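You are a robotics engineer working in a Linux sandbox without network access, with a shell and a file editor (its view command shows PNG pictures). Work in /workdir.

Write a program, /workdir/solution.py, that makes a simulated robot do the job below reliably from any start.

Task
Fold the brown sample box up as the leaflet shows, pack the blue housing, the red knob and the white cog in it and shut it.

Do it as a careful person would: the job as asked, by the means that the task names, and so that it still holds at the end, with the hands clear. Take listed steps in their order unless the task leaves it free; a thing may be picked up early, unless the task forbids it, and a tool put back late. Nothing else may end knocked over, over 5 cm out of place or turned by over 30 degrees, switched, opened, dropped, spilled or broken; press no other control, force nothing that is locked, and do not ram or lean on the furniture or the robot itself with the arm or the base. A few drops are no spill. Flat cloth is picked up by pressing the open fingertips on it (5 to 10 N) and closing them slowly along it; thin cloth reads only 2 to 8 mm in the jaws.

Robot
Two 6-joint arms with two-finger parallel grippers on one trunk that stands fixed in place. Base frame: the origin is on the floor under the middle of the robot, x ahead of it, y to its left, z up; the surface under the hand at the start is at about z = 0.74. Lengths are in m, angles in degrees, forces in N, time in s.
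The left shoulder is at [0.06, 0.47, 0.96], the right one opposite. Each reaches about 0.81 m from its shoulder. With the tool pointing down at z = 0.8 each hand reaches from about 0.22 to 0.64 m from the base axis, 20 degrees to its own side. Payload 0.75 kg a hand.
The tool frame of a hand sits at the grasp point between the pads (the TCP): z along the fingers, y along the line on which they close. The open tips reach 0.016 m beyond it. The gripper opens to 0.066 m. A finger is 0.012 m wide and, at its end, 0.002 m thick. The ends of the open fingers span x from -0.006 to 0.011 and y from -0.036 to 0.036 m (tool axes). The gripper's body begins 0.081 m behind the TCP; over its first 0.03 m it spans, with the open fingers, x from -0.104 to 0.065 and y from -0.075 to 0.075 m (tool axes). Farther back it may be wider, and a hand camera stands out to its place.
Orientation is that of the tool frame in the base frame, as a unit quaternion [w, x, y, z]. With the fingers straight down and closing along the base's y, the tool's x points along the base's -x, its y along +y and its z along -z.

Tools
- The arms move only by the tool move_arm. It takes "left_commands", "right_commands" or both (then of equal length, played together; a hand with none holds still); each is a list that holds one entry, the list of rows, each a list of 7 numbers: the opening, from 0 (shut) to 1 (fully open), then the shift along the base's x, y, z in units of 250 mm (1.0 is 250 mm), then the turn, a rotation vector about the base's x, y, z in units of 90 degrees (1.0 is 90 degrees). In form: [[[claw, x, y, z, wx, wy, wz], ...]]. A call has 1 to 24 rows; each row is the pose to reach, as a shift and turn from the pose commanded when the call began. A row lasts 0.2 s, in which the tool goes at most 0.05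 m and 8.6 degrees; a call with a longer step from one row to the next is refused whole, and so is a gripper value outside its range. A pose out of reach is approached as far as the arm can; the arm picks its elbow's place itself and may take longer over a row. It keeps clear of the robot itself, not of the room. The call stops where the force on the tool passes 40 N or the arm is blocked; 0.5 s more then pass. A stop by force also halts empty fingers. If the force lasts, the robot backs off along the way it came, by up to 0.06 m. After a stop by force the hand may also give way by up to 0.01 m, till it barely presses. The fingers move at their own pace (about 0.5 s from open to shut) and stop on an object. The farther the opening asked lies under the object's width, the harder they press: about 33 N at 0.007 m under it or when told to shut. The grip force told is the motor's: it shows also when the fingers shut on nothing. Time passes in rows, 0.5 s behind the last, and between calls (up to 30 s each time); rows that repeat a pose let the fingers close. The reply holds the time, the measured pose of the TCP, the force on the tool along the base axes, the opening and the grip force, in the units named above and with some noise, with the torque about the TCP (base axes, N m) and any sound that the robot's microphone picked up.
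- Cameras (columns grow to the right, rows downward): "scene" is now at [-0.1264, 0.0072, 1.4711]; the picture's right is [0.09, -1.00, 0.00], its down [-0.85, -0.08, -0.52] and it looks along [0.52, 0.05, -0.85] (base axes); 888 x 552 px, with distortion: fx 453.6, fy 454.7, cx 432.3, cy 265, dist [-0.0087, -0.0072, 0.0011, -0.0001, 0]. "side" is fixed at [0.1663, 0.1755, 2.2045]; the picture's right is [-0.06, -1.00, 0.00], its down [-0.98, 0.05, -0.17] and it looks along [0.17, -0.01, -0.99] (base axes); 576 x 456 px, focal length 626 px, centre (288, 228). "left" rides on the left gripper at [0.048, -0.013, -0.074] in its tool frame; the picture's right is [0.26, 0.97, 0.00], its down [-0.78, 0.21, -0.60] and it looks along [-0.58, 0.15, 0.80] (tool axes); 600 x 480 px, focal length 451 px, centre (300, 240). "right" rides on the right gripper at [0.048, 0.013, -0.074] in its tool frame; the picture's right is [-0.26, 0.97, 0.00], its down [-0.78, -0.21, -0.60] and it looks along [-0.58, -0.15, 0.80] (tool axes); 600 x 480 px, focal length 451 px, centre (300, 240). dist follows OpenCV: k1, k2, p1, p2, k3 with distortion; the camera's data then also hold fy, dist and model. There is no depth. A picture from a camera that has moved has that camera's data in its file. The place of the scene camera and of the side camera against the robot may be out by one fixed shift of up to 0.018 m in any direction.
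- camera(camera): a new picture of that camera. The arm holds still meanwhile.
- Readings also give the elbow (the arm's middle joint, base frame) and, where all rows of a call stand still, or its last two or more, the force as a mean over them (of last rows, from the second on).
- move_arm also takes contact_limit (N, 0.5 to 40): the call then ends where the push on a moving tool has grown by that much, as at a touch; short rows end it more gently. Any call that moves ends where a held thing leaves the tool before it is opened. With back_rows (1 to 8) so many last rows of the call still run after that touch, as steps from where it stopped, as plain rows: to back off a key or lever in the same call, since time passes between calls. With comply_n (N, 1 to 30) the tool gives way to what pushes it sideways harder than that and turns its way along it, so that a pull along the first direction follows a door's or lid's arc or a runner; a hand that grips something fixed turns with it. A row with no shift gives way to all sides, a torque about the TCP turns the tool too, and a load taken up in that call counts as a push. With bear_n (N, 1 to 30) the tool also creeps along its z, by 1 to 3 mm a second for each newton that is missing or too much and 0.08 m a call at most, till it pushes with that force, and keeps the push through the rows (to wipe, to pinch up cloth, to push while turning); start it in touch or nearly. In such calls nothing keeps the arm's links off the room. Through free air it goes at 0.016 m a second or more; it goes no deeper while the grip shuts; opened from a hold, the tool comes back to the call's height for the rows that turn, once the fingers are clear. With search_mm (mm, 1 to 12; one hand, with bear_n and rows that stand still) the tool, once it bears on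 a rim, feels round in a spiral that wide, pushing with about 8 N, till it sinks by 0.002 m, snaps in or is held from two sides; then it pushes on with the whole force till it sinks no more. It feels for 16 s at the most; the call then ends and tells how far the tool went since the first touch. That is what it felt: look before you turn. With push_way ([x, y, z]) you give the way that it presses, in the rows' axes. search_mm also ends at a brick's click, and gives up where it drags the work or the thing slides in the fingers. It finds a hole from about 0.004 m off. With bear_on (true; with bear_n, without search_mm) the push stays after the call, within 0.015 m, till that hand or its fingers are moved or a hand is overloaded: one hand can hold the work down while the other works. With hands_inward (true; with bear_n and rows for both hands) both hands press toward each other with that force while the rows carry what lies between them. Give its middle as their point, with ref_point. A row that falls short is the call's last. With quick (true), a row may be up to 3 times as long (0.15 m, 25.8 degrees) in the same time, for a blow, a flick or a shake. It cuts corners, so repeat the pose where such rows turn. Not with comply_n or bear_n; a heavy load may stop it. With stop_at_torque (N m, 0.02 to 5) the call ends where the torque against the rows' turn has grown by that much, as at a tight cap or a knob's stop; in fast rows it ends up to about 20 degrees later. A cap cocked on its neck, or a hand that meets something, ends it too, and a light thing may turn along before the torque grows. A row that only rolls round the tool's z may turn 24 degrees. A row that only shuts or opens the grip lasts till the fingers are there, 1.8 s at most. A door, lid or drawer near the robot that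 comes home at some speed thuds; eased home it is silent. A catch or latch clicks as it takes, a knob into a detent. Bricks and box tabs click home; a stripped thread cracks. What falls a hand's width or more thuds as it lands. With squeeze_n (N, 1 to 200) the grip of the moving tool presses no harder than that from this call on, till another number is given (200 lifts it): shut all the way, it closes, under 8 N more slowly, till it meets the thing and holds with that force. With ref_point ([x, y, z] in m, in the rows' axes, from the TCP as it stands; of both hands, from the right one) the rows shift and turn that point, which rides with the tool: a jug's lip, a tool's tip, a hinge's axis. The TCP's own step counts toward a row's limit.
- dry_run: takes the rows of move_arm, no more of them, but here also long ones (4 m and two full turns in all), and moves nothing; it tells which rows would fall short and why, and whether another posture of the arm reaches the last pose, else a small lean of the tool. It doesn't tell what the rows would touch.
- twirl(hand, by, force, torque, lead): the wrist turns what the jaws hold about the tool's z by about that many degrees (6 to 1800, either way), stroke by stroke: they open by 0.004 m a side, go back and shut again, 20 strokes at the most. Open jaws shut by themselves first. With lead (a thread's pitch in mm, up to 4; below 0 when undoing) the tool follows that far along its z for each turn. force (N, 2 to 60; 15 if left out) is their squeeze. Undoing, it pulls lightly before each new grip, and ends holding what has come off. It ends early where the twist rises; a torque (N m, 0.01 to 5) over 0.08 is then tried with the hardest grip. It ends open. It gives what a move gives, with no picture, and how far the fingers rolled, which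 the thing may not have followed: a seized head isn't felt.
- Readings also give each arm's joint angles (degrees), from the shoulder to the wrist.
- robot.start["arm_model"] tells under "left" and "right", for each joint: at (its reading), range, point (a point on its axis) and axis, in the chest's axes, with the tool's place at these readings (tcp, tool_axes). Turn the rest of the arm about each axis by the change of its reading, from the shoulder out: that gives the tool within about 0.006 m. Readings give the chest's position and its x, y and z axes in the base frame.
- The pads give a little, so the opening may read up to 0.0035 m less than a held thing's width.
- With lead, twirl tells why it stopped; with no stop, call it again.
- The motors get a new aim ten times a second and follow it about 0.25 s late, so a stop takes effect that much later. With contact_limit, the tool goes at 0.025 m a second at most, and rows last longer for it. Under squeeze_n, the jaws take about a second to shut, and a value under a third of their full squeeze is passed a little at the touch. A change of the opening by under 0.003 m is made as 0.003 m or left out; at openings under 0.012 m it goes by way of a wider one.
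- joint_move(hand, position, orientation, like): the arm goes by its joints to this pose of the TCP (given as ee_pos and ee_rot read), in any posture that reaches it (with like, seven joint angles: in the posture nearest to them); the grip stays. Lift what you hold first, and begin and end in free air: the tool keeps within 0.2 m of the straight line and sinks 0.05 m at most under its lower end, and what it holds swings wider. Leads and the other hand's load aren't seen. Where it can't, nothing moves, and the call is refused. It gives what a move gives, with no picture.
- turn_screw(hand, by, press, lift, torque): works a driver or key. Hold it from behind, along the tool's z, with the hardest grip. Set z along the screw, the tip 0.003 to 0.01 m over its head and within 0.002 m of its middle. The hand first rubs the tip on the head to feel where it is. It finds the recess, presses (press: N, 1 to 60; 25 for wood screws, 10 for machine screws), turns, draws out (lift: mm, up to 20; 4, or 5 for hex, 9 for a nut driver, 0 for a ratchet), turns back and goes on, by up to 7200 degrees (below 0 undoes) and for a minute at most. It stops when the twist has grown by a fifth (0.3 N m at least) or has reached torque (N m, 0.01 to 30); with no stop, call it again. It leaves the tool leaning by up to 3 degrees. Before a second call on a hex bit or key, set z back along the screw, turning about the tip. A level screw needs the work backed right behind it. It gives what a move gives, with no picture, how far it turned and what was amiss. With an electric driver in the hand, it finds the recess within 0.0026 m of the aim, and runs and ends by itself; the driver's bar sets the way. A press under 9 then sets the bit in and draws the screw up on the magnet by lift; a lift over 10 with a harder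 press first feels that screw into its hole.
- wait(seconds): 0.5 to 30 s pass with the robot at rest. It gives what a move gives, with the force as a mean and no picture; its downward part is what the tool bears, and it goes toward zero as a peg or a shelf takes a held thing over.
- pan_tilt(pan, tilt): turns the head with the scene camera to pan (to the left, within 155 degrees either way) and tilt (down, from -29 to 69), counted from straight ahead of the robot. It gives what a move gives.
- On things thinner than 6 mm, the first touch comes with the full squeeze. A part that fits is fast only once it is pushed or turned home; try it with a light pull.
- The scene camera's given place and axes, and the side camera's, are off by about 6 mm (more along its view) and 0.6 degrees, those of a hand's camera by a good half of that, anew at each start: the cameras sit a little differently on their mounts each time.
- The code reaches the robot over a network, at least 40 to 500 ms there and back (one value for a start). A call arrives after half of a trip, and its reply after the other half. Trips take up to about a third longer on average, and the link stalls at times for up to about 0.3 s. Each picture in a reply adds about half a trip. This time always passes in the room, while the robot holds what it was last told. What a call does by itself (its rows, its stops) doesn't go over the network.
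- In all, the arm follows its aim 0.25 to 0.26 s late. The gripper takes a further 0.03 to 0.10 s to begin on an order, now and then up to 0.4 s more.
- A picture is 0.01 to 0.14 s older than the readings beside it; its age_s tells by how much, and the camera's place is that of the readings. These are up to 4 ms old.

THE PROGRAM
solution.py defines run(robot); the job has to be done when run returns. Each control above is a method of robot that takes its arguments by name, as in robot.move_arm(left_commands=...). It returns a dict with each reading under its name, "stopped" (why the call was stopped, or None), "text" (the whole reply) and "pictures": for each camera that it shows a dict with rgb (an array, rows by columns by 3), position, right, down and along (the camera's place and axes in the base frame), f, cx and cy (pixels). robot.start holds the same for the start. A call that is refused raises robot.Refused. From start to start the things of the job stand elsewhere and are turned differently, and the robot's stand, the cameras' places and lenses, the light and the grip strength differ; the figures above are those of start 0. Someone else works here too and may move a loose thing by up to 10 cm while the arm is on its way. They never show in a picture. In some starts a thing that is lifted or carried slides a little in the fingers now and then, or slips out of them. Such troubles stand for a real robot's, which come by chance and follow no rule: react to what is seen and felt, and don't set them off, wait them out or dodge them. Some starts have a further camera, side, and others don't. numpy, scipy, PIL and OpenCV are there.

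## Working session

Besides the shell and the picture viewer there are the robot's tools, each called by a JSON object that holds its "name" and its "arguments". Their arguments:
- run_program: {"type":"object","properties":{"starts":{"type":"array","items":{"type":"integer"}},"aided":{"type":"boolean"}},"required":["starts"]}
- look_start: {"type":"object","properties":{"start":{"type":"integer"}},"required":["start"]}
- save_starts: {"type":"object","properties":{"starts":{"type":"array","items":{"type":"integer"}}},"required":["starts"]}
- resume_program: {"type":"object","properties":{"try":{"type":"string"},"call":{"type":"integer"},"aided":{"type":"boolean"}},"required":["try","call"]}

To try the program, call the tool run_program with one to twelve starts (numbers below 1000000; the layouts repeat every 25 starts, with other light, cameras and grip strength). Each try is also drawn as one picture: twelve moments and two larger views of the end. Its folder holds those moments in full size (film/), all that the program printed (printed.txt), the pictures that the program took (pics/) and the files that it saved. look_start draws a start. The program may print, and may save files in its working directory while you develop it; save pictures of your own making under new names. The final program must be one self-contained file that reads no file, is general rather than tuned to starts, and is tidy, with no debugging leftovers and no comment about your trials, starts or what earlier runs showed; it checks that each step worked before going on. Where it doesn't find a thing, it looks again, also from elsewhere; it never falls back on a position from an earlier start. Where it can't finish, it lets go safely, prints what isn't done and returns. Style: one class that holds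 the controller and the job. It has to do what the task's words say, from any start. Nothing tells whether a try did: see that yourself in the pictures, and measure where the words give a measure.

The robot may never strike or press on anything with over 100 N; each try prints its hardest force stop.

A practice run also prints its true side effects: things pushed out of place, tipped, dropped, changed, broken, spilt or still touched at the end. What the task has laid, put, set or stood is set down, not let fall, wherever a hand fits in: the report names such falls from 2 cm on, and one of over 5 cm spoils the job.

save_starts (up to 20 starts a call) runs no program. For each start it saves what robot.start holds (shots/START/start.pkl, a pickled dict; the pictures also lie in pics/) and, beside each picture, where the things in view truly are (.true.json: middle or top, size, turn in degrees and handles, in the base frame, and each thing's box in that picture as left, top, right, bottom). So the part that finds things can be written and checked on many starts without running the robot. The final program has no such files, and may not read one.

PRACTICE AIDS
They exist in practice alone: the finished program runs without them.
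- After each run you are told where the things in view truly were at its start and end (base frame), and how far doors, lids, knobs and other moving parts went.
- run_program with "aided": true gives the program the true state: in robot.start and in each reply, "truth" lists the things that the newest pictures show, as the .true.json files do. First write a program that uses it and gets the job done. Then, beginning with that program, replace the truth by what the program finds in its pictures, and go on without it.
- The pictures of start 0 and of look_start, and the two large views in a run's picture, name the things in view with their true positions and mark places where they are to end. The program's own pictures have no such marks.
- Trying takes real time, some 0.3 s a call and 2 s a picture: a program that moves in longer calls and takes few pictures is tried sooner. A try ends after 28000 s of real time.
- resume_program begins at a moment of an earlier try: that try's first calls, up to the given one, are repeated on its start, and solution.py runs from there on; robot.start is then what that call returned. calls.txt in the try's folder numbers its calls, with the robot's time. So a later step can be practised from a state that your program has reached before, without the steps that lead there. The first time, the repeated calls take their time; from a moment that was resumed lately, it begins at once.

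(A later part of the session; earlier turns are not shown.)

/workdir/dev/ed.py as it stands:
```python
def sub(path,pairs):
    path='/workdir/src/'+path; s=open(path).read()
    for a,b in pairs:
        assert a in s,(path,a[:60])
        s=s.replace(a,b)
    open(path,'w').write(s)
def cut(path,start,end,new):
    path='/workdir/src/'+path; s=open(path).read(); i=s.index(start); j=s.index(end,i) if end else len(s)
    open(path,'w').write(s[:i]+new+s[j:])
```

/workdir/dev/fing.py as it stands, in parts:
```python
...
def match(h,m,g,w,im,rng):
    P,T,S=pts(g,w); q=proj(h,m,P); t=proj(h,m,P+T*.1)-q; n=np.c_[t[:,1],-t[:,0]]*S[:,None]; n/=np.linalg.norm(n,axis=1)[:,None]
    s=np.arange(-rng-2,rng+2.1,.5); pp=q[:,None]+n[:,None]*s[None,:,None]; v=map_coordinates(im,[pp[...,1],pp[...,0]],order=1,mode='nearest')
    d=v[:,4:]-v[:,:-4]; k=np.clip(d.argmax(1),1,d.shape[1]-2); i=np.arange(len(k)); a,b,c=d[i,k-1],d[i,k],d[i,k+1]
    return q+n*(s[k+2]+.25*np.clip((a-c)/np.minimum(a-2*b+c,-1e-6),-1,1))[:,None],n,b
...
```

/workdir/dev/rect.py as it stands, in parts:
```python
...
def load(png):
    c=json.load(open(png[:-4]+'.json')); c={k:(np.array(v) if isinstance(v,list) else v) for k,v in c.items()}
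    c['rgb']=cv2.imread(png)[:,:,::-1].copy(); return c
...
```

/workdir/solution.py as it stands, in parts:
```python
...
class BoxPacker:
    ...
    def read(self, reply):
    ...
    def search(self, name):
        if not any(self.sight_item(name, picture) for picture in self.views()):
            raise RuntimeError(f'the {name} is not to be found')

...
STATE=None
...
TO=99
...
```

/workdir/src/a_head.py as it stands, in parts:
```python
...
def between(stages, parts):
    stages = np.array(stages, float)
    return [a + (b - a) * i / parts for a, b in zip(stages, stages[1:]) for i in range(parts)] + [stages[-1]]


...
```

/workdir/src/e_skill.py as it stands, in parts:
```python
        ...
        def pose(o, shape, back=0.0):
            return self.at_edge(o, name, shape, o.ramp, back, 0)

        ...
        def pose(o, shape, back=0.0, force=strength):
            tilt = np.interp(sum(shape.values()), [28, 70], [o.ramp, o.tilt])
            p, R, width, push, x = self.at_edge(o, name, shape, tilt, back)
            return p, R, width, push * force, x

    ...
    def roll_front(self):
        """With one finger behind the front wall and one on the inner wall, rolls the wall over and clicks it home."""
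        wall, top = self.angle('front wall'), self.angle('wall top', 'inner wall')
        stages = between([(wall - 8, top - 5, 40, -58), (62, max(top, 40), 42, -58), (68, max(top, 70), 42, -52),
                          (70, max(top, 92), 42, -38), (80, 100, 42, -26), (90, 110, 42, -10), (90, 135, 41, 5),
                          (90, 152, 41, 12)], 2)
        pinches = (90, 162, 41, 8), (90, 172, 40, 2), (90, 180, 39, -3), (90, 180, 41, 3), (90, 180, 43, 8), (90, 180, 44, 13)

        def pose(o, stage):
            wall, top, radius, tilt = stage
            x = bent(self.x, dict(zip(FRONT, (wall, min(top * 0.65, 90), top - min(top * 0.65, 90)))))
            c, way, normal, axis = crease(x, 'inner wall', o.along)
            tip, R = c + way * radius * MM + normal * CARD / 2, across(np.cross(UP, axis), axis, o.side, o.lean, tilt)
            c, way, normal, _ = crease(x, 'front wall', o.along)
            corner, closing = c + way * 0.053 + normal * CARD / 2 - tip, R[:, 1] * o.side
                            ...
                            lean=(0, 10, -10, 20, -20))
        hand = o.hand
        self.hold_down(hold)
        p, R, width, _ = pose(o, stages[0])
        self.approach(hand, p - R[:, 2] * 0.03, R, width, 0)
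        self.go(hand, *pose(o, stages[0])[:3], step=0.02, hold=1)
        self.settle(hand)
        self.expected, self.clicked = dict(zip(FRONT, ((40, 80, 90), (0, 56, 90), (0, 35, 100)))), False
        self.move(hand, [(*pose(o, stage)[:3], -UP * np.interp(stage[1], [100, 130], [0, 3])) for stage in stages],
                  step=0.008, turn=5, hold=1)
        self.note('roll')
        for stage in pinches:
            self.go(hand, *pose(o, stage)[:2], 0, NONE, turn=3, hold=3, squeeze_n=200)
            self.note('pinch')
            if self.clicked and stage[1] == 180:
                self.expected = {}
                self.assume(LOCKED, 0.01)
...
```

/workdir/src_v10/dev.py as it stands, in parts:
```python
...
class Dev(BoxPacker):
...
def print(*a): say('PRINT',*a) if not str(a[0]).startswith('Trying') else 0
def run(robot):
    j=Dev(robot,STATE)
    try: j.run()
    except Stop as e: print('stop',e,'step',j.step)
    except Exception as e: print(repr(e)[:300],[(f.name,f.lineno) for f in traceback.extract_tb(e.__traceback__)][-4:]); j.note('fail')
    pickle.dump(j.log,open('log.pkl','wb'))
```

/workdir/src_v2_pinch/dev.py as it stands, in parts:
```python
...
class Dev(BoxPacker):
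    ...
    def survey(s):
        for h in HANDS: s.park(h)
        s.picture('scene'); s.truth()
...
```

```bash
cd /workdir && cp -r src src_v11 && cat src/c_motion.py && cat build.py
```

```text
# ---------------------------------------------------------------- the job

class BoxPacker:
    """Drives both arms, keeps an estimate of the box and of the arms' errors, and does the job."""

    def __init__(self, robot):
        self.robot = robot
        self.arms = {hand: SimpleNamespace(sign=sign, shoulder=np.array([0.06, -0.47 * sign, 0.96]), bias=np.zeros(6),
                                           way=np.zeros(6), push=NONE, at=NONE, parked=False, lost=True)
                     for hand, sign in zip(HANDS, (-1, 1))}
        self.x = np.r_[0.4, np.zeros(HEAD.stop - 1)]
        self.spread = np.diag(np.r_[[1e-4] * SHAPE.stop, OFFSET, PLAY, OFFSET, PLAY, 0.012, 0.012, 0.014, [0.01] * 3] ** 2)
        self.items, self.expected, self.held, self.stowed = {}, {}, None, set()
        self.prised, self.swept = dict.fromkeys(NAMES, 0), dict.fromkeys(NAMES, 0)
        self.leaflet = np.array([0.55, 0, TABLE]), np.array([-1.0, 0, 0]), 0.6
        self.table = SimpleNamespace(front=0.26, right=-0.6, left=0.6)
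        self.located, self.prepared, self.clicked, self.nudges, self.troubles = False, False, False, 0, 0
        self.read(robot.start)
        for hand, arm in self.arms.items():
            picture = robot.start['pictures'].get(hand) or self.picture(hand)
            p, R = arm.read
            arm.mount = ((np.array(picture['position']) - p) @ R, R.T @ camera_axes(picture))
            arm.opening = min(arm.width, OPEN)
            self.adopt(hand)

    # ------------------------------------------------------------ moving

    def read(self, reply):
        for hand, arm in self.arms.items():
            w, *xyz = reply[hand + '_ee_rot']
            arm.read = np.array(reply[hand + '_ee_pos']), Rotation.from_quat([*xyz, w]).as_matrix()
            arm.q = inverse(arm, *arm.read)
            arm.width = reply[hand + '_gripper_width']
            arm.force = np.array(reply[hand + '_force'])
        self.clicked |= bool(re.search(r'heard:.*click', reply.get('text', '')))
        return reply

    def picture(self, camera):
        picture = dict(self.robot.camera(camera=camera)['pictures'][camera], camera=camera)
        return picture if camera in HANDS else dict(picture, rgb=balanced(picture['rgb']))

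    def pose(self, hand):
        """Where the tool truly is, as far as is known."""
        arm = self.arms[hand]
        return forward(arm, arm.q + offsets(self.x, hand))

    def lag(self, hand):
        """How much higher than its aim the tool is."""
        return self.pose(hand)[0][2] - self.arms[hand].p[2]

    def adopt(self, hand):
        """Takes the measured pose as the commanded one, as the robot does after a stop."""
        arm = self.arms[hand]
        arm.sent, arm.aim, arm.push, arm.lost = arm.read, arm.q.copy(), NONE, True
        arm.p, arm.R = self.pose(hand)

    def command(self, hand, p, R, push):
        """The pose to send so that the soft arm, with its friction and sag, gets to p, R and pushes so."""
        arm = self.arms[hand]
        q = inverse(arm, p, R) - offsets(self.x, hand)
        arm.way = np.clip(arm.way + (q - arm.aim) / (0.1 * RAD), -1, 1)
        arm.aim = q
        upper, fore = UPPER * np.sin(q[1] + BEND), FORE * np.sin(q[1] + q[2])
        load = np.array([0, 2 * upper + fore, fore, 0, 0, 0]) + 0.06 * forward(arm, q, True)[3:].T @ np.cross(UP, R[:, 2])
        friction = (STICTION + DRAG * np.abs(load)) * arm.way
        return forward(arm, q + arm.bias + friction - SAG * load + yielding(arm, q, push))

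    def move(self, hand, waypoints, step=0.035, turn=7, hold=0, loose=True, **options):
        """Runs a hand through waypoints (TCP, axes, opening, push); what is None or left out stays as it is."""
        arm = self.arms[hand]
        arm.parked = False
        rows = [(*arm.sent, arm.opening)]
        for waypoint in waypoints:
            p0, R0, w0, f0 = start = arm.p, arm.R, arm.opening, arm.push
            p1, R1, w1, f1 = [old if new is None else new for old, new in zip(start, (*waypoint, None, None, None))]
            swing = rotvec(R1 @ R0.T)
            count = int(max(np.linalg.norm(p1 - p0) / step, np.linalg.norm(swing) / RAD / turn) - 1e-6) + 1
            for t in np.arange(1, count + 1) / count:
                p, R = self.command(hand, p0 + (p1 - p0) * t, rot(swing * t) @ R0, f0 + (f1 - f0) * t)
                last_p, last_R, _ = rows[-1]
                change = rotvec(R @ last_R.T)
                parts = int(max(np.linalg.norm(p - last_p) / 0.049, np.linalg.norm(change) / RAD / 8.5)) + 1
                rows += [(last_p + (p - last_p) * s, rot(change * s) @ last_R, w0 + (w1 - w0) * t)
                         for s in np.arange(1, parts + 1) / parts]
            arm.p, arm.R, arm.opening, arm.push = p1, R1, w1, f1
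        rows = rows[1:] + [rows[-1]] * hold
        while rows:
            part, rows = rows[:24], rows[24:]
            commands = [[float(np.clip(w / OPEN, 0, 1)), *((p - arm.sent[0]) / 0.25).tolist(),
                         *(rotvec(R @ arm.sent[1].T) / (np.pi / 2)).tolist()] for p, R, w in part]
            reply = self.read(self.robot.move_arm(**{hand + '_commands': [commands]}, **options))
            arm.sent, stop = part[-1][:2], reply['stopped'] or ''
            if loose and 'left the tool' in stop:
                row = re.search(r'row (\d+)', stop)
                done = int(np.clip(int(row[1]), 1, len(part))) if row else len(part)
                arm.sent, rows = part[done - 1][:2], part[done:] + rows
                for each in OTHER[hand], hand:
                    self.anchor(each)
            elif stop:
                for each in HANDS:
                    self.adopt(each)
                arm.opening = arm.width
                raise RuntimeError(f'the {hand} hand was {stop}')
            elif short := re.search(r'out of reach.*?: (.*?) \((.*)', reply['text']):
                self.note('SHORT ' + short[0][42:])
                if str(len(part)) in re.findall(r'\d+', short[1]) or 'would meet' in short[2]:
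                    self.adopt(hand)
                    self.anchor(hand)
                    raise RuntimeError(f'the {hand} hand fell short ({short[2]}')

    def go(self, hand, p=None, R=None, opening=None, push=None, **options):
        self.move(hand, [(p, R, opening, push)], **options)

    def rise(self, hand, height, **options):
        self.go(hand, self.arms[hand].p + UP * height, push=NONE, **options)

    def settle(self, hand):
        """Learns what is left of the arm's resting error in free air and takes it out."""
        arm = self.arms[hand]
        for _ in range(2):
            if np.linalg.norm(self.pose(hand)[0] - arm.p) < MM:
                break
            error = arm.aim - arm.q
            off = np.abs(error) > 0.08 * RAD
            arm.bias += error * off * (np.abs(arm.way) > 0.99)
            arm.way[off] = np.sign(error[off])
            self.go(hand, hold=1)

    def anchor(self, hand):
        """Sends the commanded pose as an absolute one, since a stop makes the robot forget it."""
        arm = self.arms[hand]
        p, R = arm.sent
        x, y, z, w = Rotation.from_matrix(R).as_quat()
        q = inverse(arm, p, R) / RAD * [arm.sign, 1, 1, arm.sign, 1, arm.sign]
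        self.read(self.robot.joint_move(hand=hand, position=p.tolist(), orientation=[w, x, y, z],
                                        like=[q[0], q[1], 0, *q[2:]]))
        arm.lost = False

    def feel_floor(self, hand, p):
        """Lowers a hand, at last with a light push, till it rests on something; tells how much higher than p that is."""
        for height, force in (0.006, 0), (0, 0), (0, 6), (-0.005, 6), (-0.01, 6):
            self.go(hand, p + UP * height, push=-UP * force, step=0.005, hold=1)
            if self.lag(hand) > (-0.0035 if force else 0.005):
                break
        self.note(f'floor {(height + self.lag(hand)) * 1e3:.1f} at {height * 1e3:.0f}/{force} {hand}')
        return height + self.lag(hand)

    def touch_down(self, hand, p, R):
        self.go(hand, p + UP * 0.012, R, step=0.02, hold=1)
        self.settle(hand)
        return self.feel_floor(hand, p)

    # ------------------------------------------------------------ choosing poses

    def balls(self, hand, keys=None):
        """The room a hand takes up now, or over some key poses."""
        arm = self.arms[hand]
        return np.vstack([hand_balls(arm, *key[:3]) for key in keys or [(arm.p, arm.R, arm.opening)]])

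    def room(self, balls, others=()):
        """The free room round each ball: to the table, the deck, the leaflet, what stands aside, items and other balls."""
        centre, radius = balls[:, :3], balls[:, 3]
        deck = np.linalg.norm(np.maximum(centre[:, ::2] - DECK, 0), axis=1) - 0.02
        foot, facing, half = self.leaflet
        leaflet = np.hypot(np.maximum((centre - foot) @ (facing + 0.35 * UP) / 1.06, 0),
                           np.maximum(np.abs((centre - foot) @ np.cross(UP, facing)) - half, 0))
        aside = np.minimum(centre[:, 1] - self.table.right, self.table.left - centre[:, 1]) + 0.04
        aside = np.hypot(np.maximum(aside, 0), np.maximum(centre[:, 2] - 0.95, 0))
        items = np.array([[*item.centre, item.radius] for item in self.items.values()])
        return np.minimum.reduce([centre[:, 2] - TABLE - 1.2 * radius, deck - radius, leaflet - radius, aside - radius,
                                  ball_gap(balls, items), ball_gap(balls, others) - 0.012])

    def clearance(self, balls, others=()):
        return min(self.room(balls, others).min(), card_gap(panel_frames(self.x), balls).min())

    def choose(self, keys, dislike, others=(), touching=0.016, limit=np.inf, **choices):
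        """The best mix of choices, by its dislike and by reach and clearance at its key poses."""
        options = [SimpleNamespace(**dict(zip(choices, mix))) for mix in product(*choices.values())]
        best, least = None, limit
        for option in sorted(options, key=dislike):
            arm, worst = self.arms[option.hand], 0
            if dislike(option) >= least:
                break
            for p, R, width, x in keys(option):
                balls = hand_balls(arm, p, R, width)[4:]
                card = card_gap(panel_frames(x), balls)
                gaps = np.array([self.room(balls, others).min(), card[6:].min(), card[:6].min() + touching])
                worst = max(worst, strain(arm, p, R) + over((0.012 + 0.004 * self.troubles - gaps) / 0.009).sum())
                if dislike(option) + worst >= least:
                    break
            else:
                best, least = option, dislike(option) + worst
                best.cost = least
        return best

    def travel(self, hand, p, R, opening):
        """Takes a free hand to a pose by its joints, over whatever is in the way."""
        arm, others = self.arms[hand], self.balls(OTHER[hand])
        routes = []
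        for leave, arrive in sorted(product((0, 0.04, 0.09, 0.15, 0.22), repeat=2), key=sum):
            q0, q1 = inverse(arm, arm.p + UP * leave, arm.R), inverse(arm, p + UP * arrive, R)
            count = int((np.abs(q1 - q0) / RAD / [4, 5, 6, 8, 8, 8]).max()) + 1
            route = [(*forward(arm, q0 + (q1 - q0) * t), arm.opening + (opening - arm.opening) * t)
                     for t in np.linspace(0, 1, count + 1)]
            gap = min(self.clearance(hand_balls(arm, *key), others) for key in route)
            routes.append((gap, route))
            if gap > 0.02:
                break
        route = max(routes, key=lambda entry: entry[0])[1]
        self.move(hand, [(*key, NONE) for key in route] + [(p, R)], step=0.045, turn=8.4, hold=1, squeeze_n=200)
        if arm.lost:
            self.anchor(hand)

    def park(self, hand):
        arm = self.arms[hand]
        if not arm.parked:
            self.travel(hand, np.array([0.31, -0.45 * arm.sign, 0.99]), aim(5 * arm.sign, 0), arm.opening)
            arm.parked = True

    def heading(self, hand, p):
        d = p - self.arms[hand].shoulder
        return np.arctan2(d[1], d[0]) / RAD
import sys,base64,glob,pickle,re,os
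"""build.py final | TO [run FROM]   (run like 063_start4; steps are numbered, 1=prepared ... 16=shut)"""
src=''.join(open(f).read() for f in sorted(glob.glob('src/[a-f]_*.py')))
if sys.argv[1]=='final':
    open('solution.py','w').write(''.join(l for l in src.splitlines(True) if not re.search(r'self\.(note|mark)\(|# dev',l))); sys.exit()
state=None
if len(sys.argv)>3:
    f=glob.glob(f'runs/{sys.argv[2]}*/state_{sys.argv[3]}.pkl')[0]; raw=open(f,'rb').read(); state=base64.b64encode(raw).decode()
    print(f,'call',pickle.loads(raw)['calls'])
open('solution.py','w').write(src+open('src/dev.py').read()+f'\nSTATE={state!r}\nVERBOSE={bool(os.environ.get("V"))}\nTRACE={os.environ.get("TRACE","").split()}\nTO={sys.argv[1]}\nTRIES={os.environ.get("TRIES",4)}\n')
```

```bash
cd /workdir && cat > build.py <<'E'
import sys,base64,glob,pickle,re,os
"""build.py final | TO [RUN:STEP[@CALL] ...]  (CALL = a scene camera call; resume at the printed call)"""
src=''.join(open(f).read() for f in sorted(glob.glob('src/[a-f]_*.py')))
if sys.argv[1]=='final':
    open('solution.py','w').write(''.join(l for l in src.splitlines(True) if not re.search(r'self\.(note|mark)\(|# dev',l))); sys.exit()
states={}
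for spec in sys.argv[2:]:
    run,step,call=re.match(r'(\w+):(\d+)@?(\d*)',spec).groups()
    st=pickle.load(open(f'runs/{run}/state_{step}.pkl','rb')); log=pickle.load(open(f'runs/{run}/log.pkl','rb'))
    if call:
        e=[e for e in log if e['call']==int(call)][0]; st.update(pickle.loads(e['state'])); st['calls']=int(call)-1; st['resurvey']=True
    e=[e for e in log if e['call']<=st['calls'] and 'time_s' in e][-1]
    states[e['time_s']]=base64.b64encode(pickle.dumps(st)).decode()
    print(run,'call',st['calls'],'time',e['time_s'])
open('solution.py','w').write(src+open('src/dev.py').read()+f'\nSTATES={states!r}\nVERBOSE={bool(os.environ.get("V"))}\nTRACE={os.environ.get("TRACE","").split()}\nTO={sys.argv[1]}\nTRIES={os.environ.get("TRIES",8)}\n')
E
python3 - <<'E'
exec(open('/workdir/dev/ed.py').read())
sub('dev.py',[("    j=Dev(robot,STATE)\n    try: j.run()","    j=Dev(robot,STATES and STATES[min(STATES,key=lambda t:abs(t-robot.start['time_s']))])\n    try:\n        if j.__dict__.pop('resurvey',0): j.survey()\n        j.run()")])
sub('e_skill.py',[("""(90, 152, 41, 12)], 2)
        pinches = (90, 162, 41, 8), (90, 172, 40, 2), (90, 180, 39, -3), (90, 180, 41, 3), (90, 180, 43, 8), (90, 180, 44, 13)""",
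"""(90, 150, 42, 10), (90, 157, 47, 8)], 2)
        pinches = (90, 164, 46, 6), (90, 172, 44, 2), (90, 180, 42, -3), (90, 180, 44, 3), (90, 180, 45, 8), (90, 180, 46, 13)"""),
("np.interp(stage[1], [100, 130], [0, 3])","np.interp(stage[1], [100, 130, 150, 157], [0, 3, 4, 7])")])
E
for r in 079_start52 079_start56 079_start78 076_start51 076_start53 076_start57; do grep -B6 "\] roll" runs/$r/notes.txt | grep survey | head -1| cut -c1-60; done
python3 build.py 8 079_start52:7@455 079_start56:7@433 079_start78:7@411 076_start51:7@409 076_start53:7@428 076_start57:7@415; sed -n 453,457p runs/079_start52/calls.txt | cut -c1-100
```

```text
[455] survey fw=48 wt=14 iw=3 rfe=86 @363,5,180 err 6,2,-0.0
[433] survey fw=48 wt=14 iw=3 rfe=87 @371,1,-178 err -1,2,-0
[411] survey fw=47 wt=12 iw=1 lfe=86 @369,2,0 err 1,-4,-1.0 
[409] survey fw=46 wt=14 iw=6 lfe=86 rfe=87 @368,-6,0 err 5,
[428] survey fw=48 wt=8 iw=1 lfe=86 rfe=87 @372,2,-1 err 1,-
[415] survey fw=48 wt=16 iw=6 lfe=86 rfe=87 @375,-3,-2 err 0
079_start52 call 454 time 993.3
079_start56 call 432 time 1031.1
079_start78 call 410 time 824.3
076_start51 call 408 time 801.3
076_start53 call 427 time 841.8
076_start57 call 414 time 854.9
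453 989.0 s move_arm
454 993.3 s move_arm
455 993.5 s camera
456 998.8 s move_arm
457 1000.0 s move_arm
```

{"name": "resume_program", "arguments": {"try": "079_start52", "call": 454, "aided": true}}

```text
start 52: the program ran to its end; ended at 1049 s after 30 calls; force stops 0; side effects: none; picture: runs/080_start52/film.png
truly, at the start (base frame, m): brown sample box middle [0.385, 0.042, 0.741], turned 155.0 degrees; blue housing middle [0.336, 0.352, 0.75], turned -116.0 degrees; brown sample box inside top [0.385, 0.041, 0.743], turned 155.0 degrees; red knob middle [0.58, -0.291, 0.75], turned 176.0 degrees; white cog middle [0.477, -0.19, 0.75], turned 164.0 degrees; brown sample box lid middle [0.297, -0.15, 0.741], turned to -0.0 degrees (shut 90.0, open 0.0); brown sample box right front ear middle [0.323, 0.189, 0.741], turned to -0.0 degrees (shut 90.0, open 0.0); brown sample box right side middle [0.278, 0.092, 0.741], turned to -0.0 degrees (shut 90.0, open 0.0); brown sample box lid flap middle [0.256, -0.239, 0.741], turned to 0.0 degrees (shut 90.0, open 0.0); brown sample box left lid wing middle [0.393, -0.198, 0.741], turned to 0.0 degrees (shut 90.0, open 0.0); brown sample box front wall middle [0.431, 0.141, 0.741], turned to -0.0 degrees (shut 90.0, open 0.0); brown sample box back wall middle [0.34, -0.056, 0.741], turned to -0.0 degrees (shut 90.0, open 0.0); brown sample box wall top middle [0.443, 0.168, 0.741], turned to -0.0 degrees (shut 90.0, open 0.0); brown sample box right lid wing middle [0.198, -0.108, 0.741], turned to 0.0 degrees (shut 90.0, open 0.0); brown sample box inner wall middle [0.455, 0.194, 0.741], turned to -0.0 degrees (shut 90.0, open 0.0); brown sample box left back ear middle [0.448,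 -0.105, 0.741], turned to 0.0 degrees (shut 90.0, open 0.0)
truly, at the end (base frame, m): brown sample box middle [0.363, 0.004, 0.742], turned 180.0 degrees; blue housing middle [0.336, 0.352, 0.75], turned -116.0 degrees; brown sample box inside top [0.363, 0.003, 0.743], turned 180.0 degrees; red knob middle [0.58, -0.291, 0.75], turned 176.0 degrees; white cog middle [0.383, -0.423, 0.75], turned 140.0 degrees; brown sample box lid flap middle [0.362, -0.305, 0.742], turned to 0.0 degrees (shut 90.0, open 0.0); spacer tube middle [0.325, -0.757, 0.828], turned -90.0 degrees; brown sample box right lid wing middle [0.255, -0.21, 0.742], turned to 0.0 degrees (shut 90.0, open 0.0); brown sample box lid middle [0.362, -0.207, 0.742], turned to -0.0 degrees (shut 90.0, open 0.0); brown sample box left lid wing middle [0.47, -0.211, 0.742], turned to 0.0 degrees (shut 90.0, open 0.0); trimmed frame middle [0.517, -0.726, 0.815], turned 179.0 degrees; spacer tube middle [0.325, -0.817, 0.828], turned -90.0 degrees; brown sample box wall top middle [0.364, 0.083, 0.795], turned to 79.5 degrees (shut 90.0, open 0.0); peg board middle [0.325, -0.787, 0.76], turned -90.0 degrees; brown sample box right front ear middle [0.302, 0.083, 0.768], turned to 89.6 degrees (shut 90.0, open 0.0); brown sample box front wall middle [0.364, 0.086, 0.768], turned to 89.6 degrees (shut 90.0, open 0.0)
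truly, parts that move: brown sample box lid turns from 90 (shut) to 0 (open) degrees: -0 at the start, -0.1 to 0.1 on the way, -0 at the end; brown sample box right front ear turns from 90 (shut) to 0 (open) degrees: -0 at the start, -77 to 145.2 on the way, 89.6 at the end; brown sample box right side turns from 90 (shut) to 0 (open) degrees: -0 at the start, -0 to 160.5 on the way, 90 at the end; brown sample box lid flap turns from 90 (shut) to 0 (open) degrees: 0 at the start, 0 to 0 on the way, 0 at the end; brown sample box left lid wing turns from 90 (shut) to 0 (open) degrees: 0 at the start, 0 to 0 on the way, 0 at the end; brown sample box front wall turns from 90 (shut) to 0 (open) degrees: -0 at the start, -0 to 90.5 on the way, 89.6 at the end; brown sample box back wall turns from 90 (shut) to 0 (open) degrees: -0 at the start, -0.8 to 0.2 on the way, 0 at the end; brown sample box wall top turns from 90 (shut) to 0 (open) degrees: -0 at the start, -0 to 97.2 on the way, 79.5 at the end
```

{"name": "resume_program", "arguments": {"try": "079_start56", "call": 432, "aided": true}}

```text
start 56: the program ran to its end; ended at 1091 s after 28 calls; force stops 0; side effects: none; picture: runs/081_start56/film.png
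truly, at the start (base frame, m): brown sample box middle [0.424, 0.186, 0.741], turned 116.0 degrees; blue housing middle [0.354, 0.486, 0.75], turned 93.0 degrees; brown sample box inside top [0.422, 0.185, 0.743], turned 116.0 degrees; red knob middle [0.554, -0.073, 0.75], turned -71.0 degrees; white cog middle [0.277, -0.308, 0.75], turned -139.0 degrees; brown sample box left lid wing middle [0.277, -0.004, 0.741], turned to 0.0 degrees (shut 90.0, open 0.0); brown sample box left back ear middle [0.378, 0.033, 0.741], turned to 0.0 degrees (shut 90.0, open 0.0); brown sample box right side middle [0.372, 0.293, 0.741], turned to 0.0 degrees (shut 90.0, open 0.0); brown sample box right front ear middle [0.469, 0.339, 0.741], turned to -0.0 degrees (shut 90.0, open 0.0); brown sample box lid middle [0.234, 0.094, 0.741], turned to -0.0 degrees (shut 90.0, open 0.0); brown sample box lid flap middle [0.145, 0.051, 0.741], turned to -0.0 degrees (shut 90.0, open 0.0); brown sample box right back ear middle [0.276, 0.246, 0.741], turned to 0.0 degrees (shut 90.0, open 0.0); brown sample box back wall middle [0.326, 0.139, 0.741], turned to -0.0 degrees (shut 90.0, open 0.0); brown sample box front wall middle [0.521, 0.233, 0.741], turned to -0.0 degrees (shut 90.0, open 0.0); brown sample box wall top middle [0.548, 0.246, 0.741], turned to -0.0 degrees (shut 90.0, open 0.0); brown sample box inner wall middle [0.575, 0.259, 0.741], turned to -0.0 degrees (shut 90.0, open 0.0)
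truly, at the end (base frame, m): brown sample box middle [0.372, 0.0, 0.742], turned -178.0 degrees; blue housing middle [0.354, 0.486, 0.75], turned 93.0 degrees; brown sample box inside top [0.372, -0.002, 0.743], turned -178.0 degrees; red knob middle [0.417, -0.414, 0.75], turned -35.0 degrees; white cog middle [0.292, -0.411, 0.75], turned -163.0 degrees; brown sample box lid flap middle [0.381, -0.309, 0.742], turned to 0.0 degrees (shut 90.0, open 0.0); spacer tube middle [0.275, -0.707, 0.828], turned -90.0 degrees; trimmed frame middle [0.467, -0.676, 0.815], turned 179.0 degrees; brown sample box right lid wing middle [0.271, -0.217, 0.742], turned to 0.2 degrees (shut 90.0, open 0.0); brown sample box lid middle [0.378, -0.211, 0.742], turned to -0.0 degrees (shut 90.0, open 0.0); spacer tube middle [0.275, -0.767, 0.828], turned -90.0 degrees; trimmed frame middle [0.451, -0.744, 0.815], turned -1.0 degrees; peg board middle [0.275, -0.737, 0.76], turned -90.0 degrees; brown sample box left lid wing middle [0.486, -0.211, 0.742], turned to 0.1 degrees (shut 90.0, open 0.0); brown sample box wall top middle [0.37, 0.079, 0.795], turned to 79.1 degrees (shut 90.0, open 0.0); brown sample box back wall middle [0.375, -0.108, 0.742], turned to 0.0 degrees (shut 90.0, open 0.0)
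truly, parts that move: brown sample box left lid wing turns from 90 (shut) to 0 (open) degrees: 0 at the start, 0 to 0.1 on the way, 0.1 at the end; brown sample box left back ear turns from 90 (shut) to 0 (open) degrees: 0 at the start, -44.2 to 150.5 on the way, 88.1 at the end; brown sample box right side turns from 90 (shut) to 0 (open) degrees: 0 at the start, 0 to 159.2 on the way, 90 at the end; brown sample box right front ear turns from 90 (shut) to 0 (open) degrees: -0 at the start, -72.9 to 146.6 on the way, 89.6 at the end; brown sample box lid turns from 90 (shut) to 0 (open) degrees: -0 at the start, -0.1 to 0.2 on the way, -0 at the end; brown sample box lid flap turns from 90 (shut) to 0 (open) degrees: -0 at the start, -0 to -0 on the way, 0 at the end; brown sample box right back ear turns from 90 (shut) to 0 (open) degrees: 0 at the start, -72.9 to 149.3 on the way, 84.7 at the end; brown sample box back wall turns from 90 (shut) to 0 (open) degrees: -0 at the start, -0.9 to -0 on the way, 0 at the end
```

{"name": "resume_program", "arguments": {"try": "079_start78", "call": 410, "aided": true}}

```text
start 78: the program ran to its end; ended at 874 s after 29 calls; force stops 0; side effects: none; picture: runs/082_start78/film.png
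truly, at the start (base frame, m): brown sample box middle [0.305, -0.075, 0.741], turned -33.0 degrees; blue housing middle [0.459, 0.439, 0.75], turned -24.0 degrees; brown sample box inside top [0.306, -0.073, 0.743], turned -33.0 degrees; red knob middle [0.349, -0.315, 0.75], turned 30.0 degrees; white cog middle [0.429, -0.303, 0.75], turned 20.0 degrees; brown sample box left lid wing middle [0.33, 0.164, 0.741], turned to 0.0 degrees (shut 90.0, open 0.0); brown sample box left back ear middle [0.264, 0.079, 0.741], turned to 0.0 degrees (shut 90.0, open 0.0); brown sample box right front ear middle [0.347, -0.229, 0.741], turned to -0.0 degrees (shut 90.0, open 0.0); brown sample box lid middle [0.419, 0.103, 0.741], turned to 0.0 degrees (shut 90.0, open 0.0); brown sample box back wall middle [0.364, 0.016, 0.741], turned to -0.0 degrees (shut 90.0, open 0.0); brown sample box right side middle [0.405, -0.138, 0.741], turned to 0.0 degrees (shut 90.0, open 0.0); brown sample box lid flap middle [0.472, 0.186, 0.741], turned to 0.0 degrees (shut 90.0, open 0.0); brown sample box left side middle [0.206, -0.011, 0.741], turned to 0.0 degrees (shut 90.0, open 0.0); brown sample box right lid wing middle [0.511, 0.048, 0.741], turned to 0.0 degrees (shut 90.0, open 0.0); brown sample box right back ear middle [0.463, -0.048, 0.741], turned to 0.0 degrees (shut 90.0, open 0.0); brown sample box front wall middle [0.247, -0.166, 0.741], turned to -0.0 degrees (shut 90.0, open 0.0)
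truly, at the end (base frame, m): brown sample box middle [0.369, 0.003, 0.742], turned 0.0 degrees; blue housing middle [0.459, 0.439, 0.75], turned -24.0 degrees; brown sample box inside top [0.369, 0.005, 0.743], turned 0.0 degrees; red knob middle [0.393, -0.414, 0.75], turned 10.0 degrees; white cog middle [0.429, -0.303, 0.75], turned 20.0 degrees; brown sample box lid flap middle [0.37, 0.313, 0.742], turned to 0.0 degrees (shut 90.0, open 0.0); brown sample box left lid wing middle [0.262, 0.218, 0.742], turned to 0.0 degrees (shut 90.0, open 0.0); trimmed frame middle [0.417, -0.726, 0.815], turned 179.0 degrees; brown sample box lid middle [0.37, 0.214, 0.742], turned to -0.0 degrees (shut 90.0, open 0.0); spacer tube middle [0.225, -0.757, 0.828], turned -90.0 degrees; brown sample box right lid wing middle [0.477, 0.218, 0.742], turned to 0.3 degrees (shut 90.0, open 0.0); trimmed frame middle [0.401, -0.794, 0.815], turned -1.0 degrees; spacer tube middle [0.225, -0.817, 0.828], turned -90.0 degrees; brown sample box wall top middle [0.369, -0.075, 0.795], turned to 79.2 degrees (shut 90.0, open 0.0); brown sample box back wall middle [0.37, 0.111, 0.742], turned to 0.0 degrees (shut 90.0, open 0.0); peg board middle [0.225, -0.787, 0.76], turned -90.0 degrees
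truly, parts that move: brown sample box left lid wing turns from 90 (shut) to 0 (open) degrees: 0 at the start, 0 to 0 on the way, 0 at the end; brown sample box left back ear turns from 90 (shut) to 0 (open) degrees: 0 at the start, -72.8 to 148.2 on the way, 86.4 at the end; brown sample box right front ear turns from 90 (shut) to 0 (open) degrees: -0 at the start, -68.8 to 149.3 on the way, 89.6 at the end; brown sample box lid turns from 90 (shut) to 0 (open) degrees: 0 at the start, 0 to 0.1 on the way, -0 at the end; brown sample box back wall turns from 90 (shut) to 0 (open) degrees: -0 at the start, -0.5 to -0 on the way, 0 at the end; brown sample box right side turns from 90 (shut) to 0 (open) degrees: 0 at the start, 0 to 158.8 on the way, 91.1 at the end; brown sample box lid flap turns from 90 (shut) to 0 (open) degrees: 0 at the start, 0 to 0 on the way, 0 at the end; brown sample box left side turns from 90 (shut) to 0 (open) degrees: 0 at the start, 0 to 159.2 on the way, 90 at the end
```

```bash
cd /workdir && for r in $(ls -d runs/08[0-2]*); do echo == $r; cat $r/notes.txt | sed -e 's/ [rl]:e[^ ]* F[^ ]* w0//' | grep -v "floor\|held" | cut -c1-130; done
```

```text
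== runs/080_start52
[455] survey fw=48 wt=14 iw=3 @363,5,180 err 6,1,-0.0 lfe+9 w0.01
[473] roll l:e1,0,1 F10,-13,1 w32 fw=90 wt=97 iw=54 lfe=90 rs=90 rfe=90 @363,5,180 
[474] pinch l:e1,2,4 F6,-5,-0 w20 wt=80 iw=84 @363,5,180 
[475] pinch l:e2,5,5 F6,-2,4 w8 wt=69 iw=111 @363,5,180 
[476] pinch l:e1,2,4 F9,-7,2 w9 @363,5,180 
[477] pinch l:e2,1,5 F-11,15,10 w9 wt=76 iw=104 @363,4,180 
   SOUND heard: click, click
[478] pinch l:e2,0,5 F-9,13,7 w9 wt=80 iw=101 @363,4,180 
[484] survey @363,4,180 err 6,2,-0.2  w0.01
== 8 [484] lock the front wall
PRINT stop end step 8
== runs/081_start56
[433] survey wt=14 iw=3 @371,1,-178 err -1,2,-0.3 fw+51 wt-12 iw+5 ls-5 lfe+11 lbe+5 w0.01
[449] roll l:e-2,-4,1 F10,-15,-1 w34 fw=90 wt=98 iw=52 lfe=90 rs=90 rfe=90 @371,1,-178 
[450] pinch l:e-2,2,3 F4,-2,-1 w14 wt=70 iw=103 @372,1,-178 
[451] pinch l:e-0,1,4 F6,-7,1 w8 iw=110 @372,0,-178 
[452] pinch l:e-1,-1,3 F8,-10,-0 w9 @372,0,-178 
[453] pinch l:e-1,-2,4 F-10,12,6 w8 wt=76 iw=105 @372,0,-178 
   SOUND heard: click, click
[454] pinch l:e-0,-3,4 F-9,12,5 w9 wt=80 iw=101 @372,0,-178 
[460] survey @372,0,-178 err -1,2,-0.9 lbe+7 w0.01
== 8 [460] lock the front wall
PRINT stop end step 8
== runs/082_start78
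[411] survey fw=47 wt=12 @369,2,0 err 1,-3,-1.0 wt-9 lfe+4 rfe+9 w0.02
[428] roll r:e-1,3,0 F9,16,-1 w34 fw=90 wt=98 iw=55 ls=90 lfe=90 rfe=90 @369,2,0 
[429] pinch r:e-1,-1,3 F4,5,-0 w15 wt=71 iw=101 @369,3,0 
[430] pinch r:e0,-1,3 F7,9,-1 w8 iw=110 @369,3,0 
[431] pinch r:e-0,1,2 F9,13,-2 w9 @369,3,0 
[432] pinch r:e0,2,3 F-9,-11,4 w8 wt=76 iw=104 @369,3,0 
   SOUND heard: click, click
[433] pinch r:e-0,3,3 F-9,-11,4 w10 wt=80 iw=101 @369,3,0 
[439] survey @369,3,0 err 2,-4,-0.7  w0.02
== 8 [439] lock the front wall
PRINT stop end step 8
```

```bash
cd /workdir && python3 - <<'E'
exec(open('/workdir/dev/ed.py').read())
sub('e_skill.py',[("""        stages = between([(wall - 8, top - 5, 40, -58), (62, max(top, 40), 42, -58), (68, max(top, 70), 42, -52),
                          (70, max(top, 92), 42, -38), (80, 100, 42, -26), (90, 110, 42, -10), (90, 135, 41, 5),
                          (90, 150, 42, 10), (90, 157, 47, 8)], 2)""",
"""        lever = np.interp(top, [40, 90], [42, 36])
        stages = between([(wall - 8, top - 5, lever - 2, -58), (62, max(top, 40), lever, -58), (68, max(top, 70), lever, -52),
                          (70, max(top, 92), lever, -38), (80, 100, lever, -26), (90, 110, lever, -10), (90, 135, 41, 5),
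                          (90, 150, 42, 10), (90, 157, 47, 8)], 2)""")])
E
cat > dev/pk.py <<'E'
import sys,glob,re
for d in sorted(sum((glob.glob(f'/workdir/runs/{a}_*') for a in sys.argv[1:]),[])):
    cur={};out=[];pend=None
    for l in open(d+'/notes.txt'):
        if not l.startswith('['): 
            continue
        ch={k:int(v) for k,v in re.findall(r' (\w+)=(-?\d+)',l)}; cur.update(ch)
        if '] peak' in l:
            k=[k for k in('ls','rs','lw','rw') if ch.get(k,0)>105]
            if k: pend=(k[0],cur[k[0]])
        if '] survey' in l and pend:
            yaw=int(re.search(r'@-?\d+,-?\d+,(-?\d+)',l)[1]); near=(pend[0][0]=='l')==(abs(yaw)<90)
            out.append(f"{'n' if near else 'f'}{pend[0][1]} {pend[1]}>{cur[pend[0]]}"); pend=None
    print(d[-11:],' | '.join(out))
E
python3 dev/pk.py 075 076 079
```

```text
075_start27 ns 158>95 | fs 152>94 | fw 171>102 | nw 166>100
075_start28 fs 160>95 | ns 155>94 | nw 165>99 | fw 171>102
075_start31 ns 159>95 | fs 148>94 | fw 172>103 | nw 162>97
075_start55 fs 147>92 | ns 155>94 | fw 172>102 | nw 158>95
075_start57 fs 160>95 | ns 160>95 | nw 163>98 | fw 172>102
075_start59 fs 155>95 | ns 159>95 | fw 172>102 | nw 162>97
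076_start30 fs 152>95 | ns 156>94 | fw 170>101 | nw 162>97
076_start32 fs 150>94 | ns 156>94 | nw 163>97 | fw 171>102
076_start34 fs 154>94 | ns 157>94 | fw 171>102 | nw 162>97
076_start50 fs 151>92
076_start51 ns 159>95 | fs 148>94 | nw 164>98 | fw 172>102
076_start53 fs 148>93 | ns 159>95 | nw 168>101 | fw 172>102
076_start54 ns 158>95 | fs 154>95 | nw 163>98 | fw 172>103
076_start57 fs 160>95 | ns 158>94 | nw 165>99 | fw 170>102
076_start58 fs 160>95 | ns 158>94 | nw 159>95 | fw 171>102
076_start60 ns 156>94 | fs 148>94 | nw 162>96 | fw 172>103
079_start52 fs 160>96 | ns 160>96
079_start56 fs 152>91 | ns 159>95 | fw 172>103 | nw 153>92
079_start61 fs 148>90 | ns 153>94 | nw 152>90 | fw 170>102
079_start62 ns 158>94 | fs 153>92 | nw 149>90 | fw 162>97
079_start75 fs 156>93 | ns 158>94 | nw 152>91 | fw 162>97
079_start77 ns 153>94 | fs 151>95 | fw 172>102 | nw 152>91
079_start78 fs 148>94 | ns 158>94 | nw 154>92 | fw 172>102
079_start81 fs 149>92 | ns 158>94 | fw 172>102 | nw 160>96
079_start84 fs 159>94 | ns 159>94 | fw 172>102 | nw 157>94
079_start86 fs 147>90 | ns 158>95 | nw 154>92 | fw 164>98
```

```bash
cd /workdir && diff src_v10/e_skill.py src/e_skill.py | head -20; diff src_v10/f_job.py src/f_job.py; grep -h "STOP\|TROUBLE" runs/07[56]_*/notes.txt | cut -c1-200 | head -20
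```

```text
38c38
<             sent = [(*forward(arm, q + yielding(arm, q, push)), OPEN) for q in joints]
---
>             sent = [(*forward(arm, q + yielding(arm, q, push) * (1.1 + 0.15 * self.troubles)), OPEN) for q in joints]
52c52,53
<         self.move(hand, [(p, R, None, -UP * part) for part in np.linspace(6, force - min(self.troubles, 3), 4)[1:]], hold=1)
---
>         ramp = np.linspace((0.002, 9), (0, force - min(self.troubles, 3)), 3)
>         self.move(hand, [(p + UP * height, R, None, -UP * part) for height, part in ramp], hold=1)
95c96,97
<             return (abs(abs(o.lean) - 10) / 40 + flap.spots.index(o.along) / 20 + 6 * overhang[o.along]
---
>             return (abs(abs(o.lean) - 10) / 40 + 6 * overhang[o.along]
>                     + (flap.spots.index(o.along) - max(self.prised[name] - 1, 0)) % len(flap.spots) / 20
157c159
<             if np.linalg.norm(self.arms[o.hand].force) > 30:
---
>             if np.linalg.norm(self.arms[o.hand].force) > 30 or self.pose(o.hand)[0][2] < pose(o, shapes[-1])[0][2]:
232,235c234,238
<         stages = between([(wall - 8, top - 5, 40, -58), (62, max(top, 40), 42, -58), (68, max(top, 70), 42, -52),
142c142
<         wings = [(f'fold the {name}', 'wings', partial(self.fold_flap, name, 155, 6), partial(self.upright, name))
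---
>         wings = [(f'fold the {name}', 'wings', partial(self.fold_flap, name, 158, 6), partial(self.upright, name))
149c149
<         steps += [(f'pack the {name}', 'lid', partial(self.pack, name), partial(self.packed, name)) for name in ITEMS]
---
>         steps += [(f'pack the {name}', 'lid', partial(self.pack, name), partial(self.packed, name)) for name in ITEMS] * 2
167c167,170
<             self.move(hand, [(np.r_[here[:2], high], None, 0), (np.r_[p[:2], high], R), (p + UP * 0.008,)], step=0.02, hold=1)
---
>             self.go(hand, np.r_[here[:2], high], None, 0, step=0.02, hold=1)
>             self.anchor(hand)
>             self.move(hand, [(np.r_[p[:2], high], R), (p + UP * 0.016,)], step=0.02, hold=1)
>             self.settle(hand)
   STOP move_arm stopped in row 2 (right hand): the force on the tool passed its limit at 44 N (the reading
[538] TROUBLE  row 2 (right):  44 N  <fold_flap sweep reach_edge hold_down press go> r:e0,0,0 F0,0,2 w0 @399,-130,2 
   STOP move_arm stopped in row 2 (left hand): the force on the tool passed its limit at 40 N (the readings
[468] TROUBLE  row 2 (left):  40 N  <fold_flap lift prise reach_edge hold_down press go> l:e0,0,0 F2,-2,0 w0 @400,140,180 
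   STOP move_arm stopped in row 3 (right hand): the force on the tool passed its limit at 40 N (the reading
[396] TROUBLE  row 3 (right):  40 N  <fold_front lift prise> l:e0,0,0 F-3,4,3 w0 r:e0,0,0 F6,4,-2 w66 @370,-1,-1 
   STOP move_arm stopped in row 2 (left hand): the force on the tool passed its limit at 40 N (the readings
[644] TROUBLE  row 2 (left):  40 N  <fold_flap lift prise reach_edge hold_down press go> l:e0,0,0 F4,-2,0 w0 @404,-140,0 
   STOP move_arm stopped in row 2 (left hand): the force on the tool passed its limit at 40 N (the readings
[661] TROUBLE  row 2 (left):  40 N  <fold_flap lift prise reach_edge hold_down press go> l:e0,0,0 F1,1,3 w0 @405,-140,0 
   STOP move_arm stopped in row 2 (left hand): the force on the tool passed its limit at 40 N (the readings
[678] TROUBLE  row 2 (left):  40 N  <fold_flap lift prise reach_edge hold_down press go> l:e0,0,0 F0,0,3 w0 @405,-141,0 
   STOP move_arm stopped in row 2 (right hand): the force on the tool passed its limit at 48 N (the reading
[834] TROUBLE  row 2 (right):  48 N  <fold_flap lift prise reach_edge hold_down press go> r:e0,0,0 F0,-1,0 w0 @409,-133,0 
   STOP move_arm stopped in row 2 (right hand): the force on the tool passed its limit at 40 N (the reading
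[849] TROUBLE  row 2 (right):  40 N  <fold_flap lift prise reach_edge hold_down press go> r:e0,0,0 F-1,-4,4 w0 @410,-131,0 
   STOP move_arm stopped in row 2 (left hand): the force on the tool passed its limit at 48 N (the readings
[1071] TROUBLE  row 2 (left):  48 N  <swing_lid settle go> l:e0,0,0 F0,0,2 w0 r:e0,0,0 F1,0,-1 w49 wt=87 iw=92 bw=0 lid=-0 fl=119 @382,-34,-2 
[1098] TROUBLE the lid flap was not caught <swing_lid raise_lid clamp> l:e-2,-1,-1 F-5,2,2 w0 r:e-1,-0,-0 F7,10,-1 w9 @382,-30,-3 
[1168] TROUBLE the box is not as it was seen <swing_lid tuck_flap approach> l:e-1,0,-2 F-8,6,5 w0 r:e3,-1,0 F-6,-6,3 w52 @380,-30,-4 
```

```bash
cd /workdir && python3 - <<'E'
exec(open('/workdir/dev/ed.py').read())
sub('e_skill.py',[(" or self.pose(o.hand)[0][2] < pose(o, shapes[-1])[0][2]","")])
sub('f_job.py',[("name, 158, 6)","name, 155, 6)")])
E
python3 build.py 99; cat dev/sum.sh
```

```text
for r in runs/$1_*; do echo "${r:5} $(grep PRINT $r/notes.txt | cut -c7-50) $(grep -h ' peak ' $r/notes.txt | grep -oE '[lr][ws]=1[2-9][0-9]' | tr '\n' ' ') prises $(grep -c ' prised ' $r/notes.txt) rolls $(grep -c ' roll ' $r/notes.txt) tucks $(grep -c ' eased ' $r/notes.txt)"; grep -E 'TROUBLE|SHORT|thud' $r/notes.txt | cut -c1-130 | head -6; done
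```

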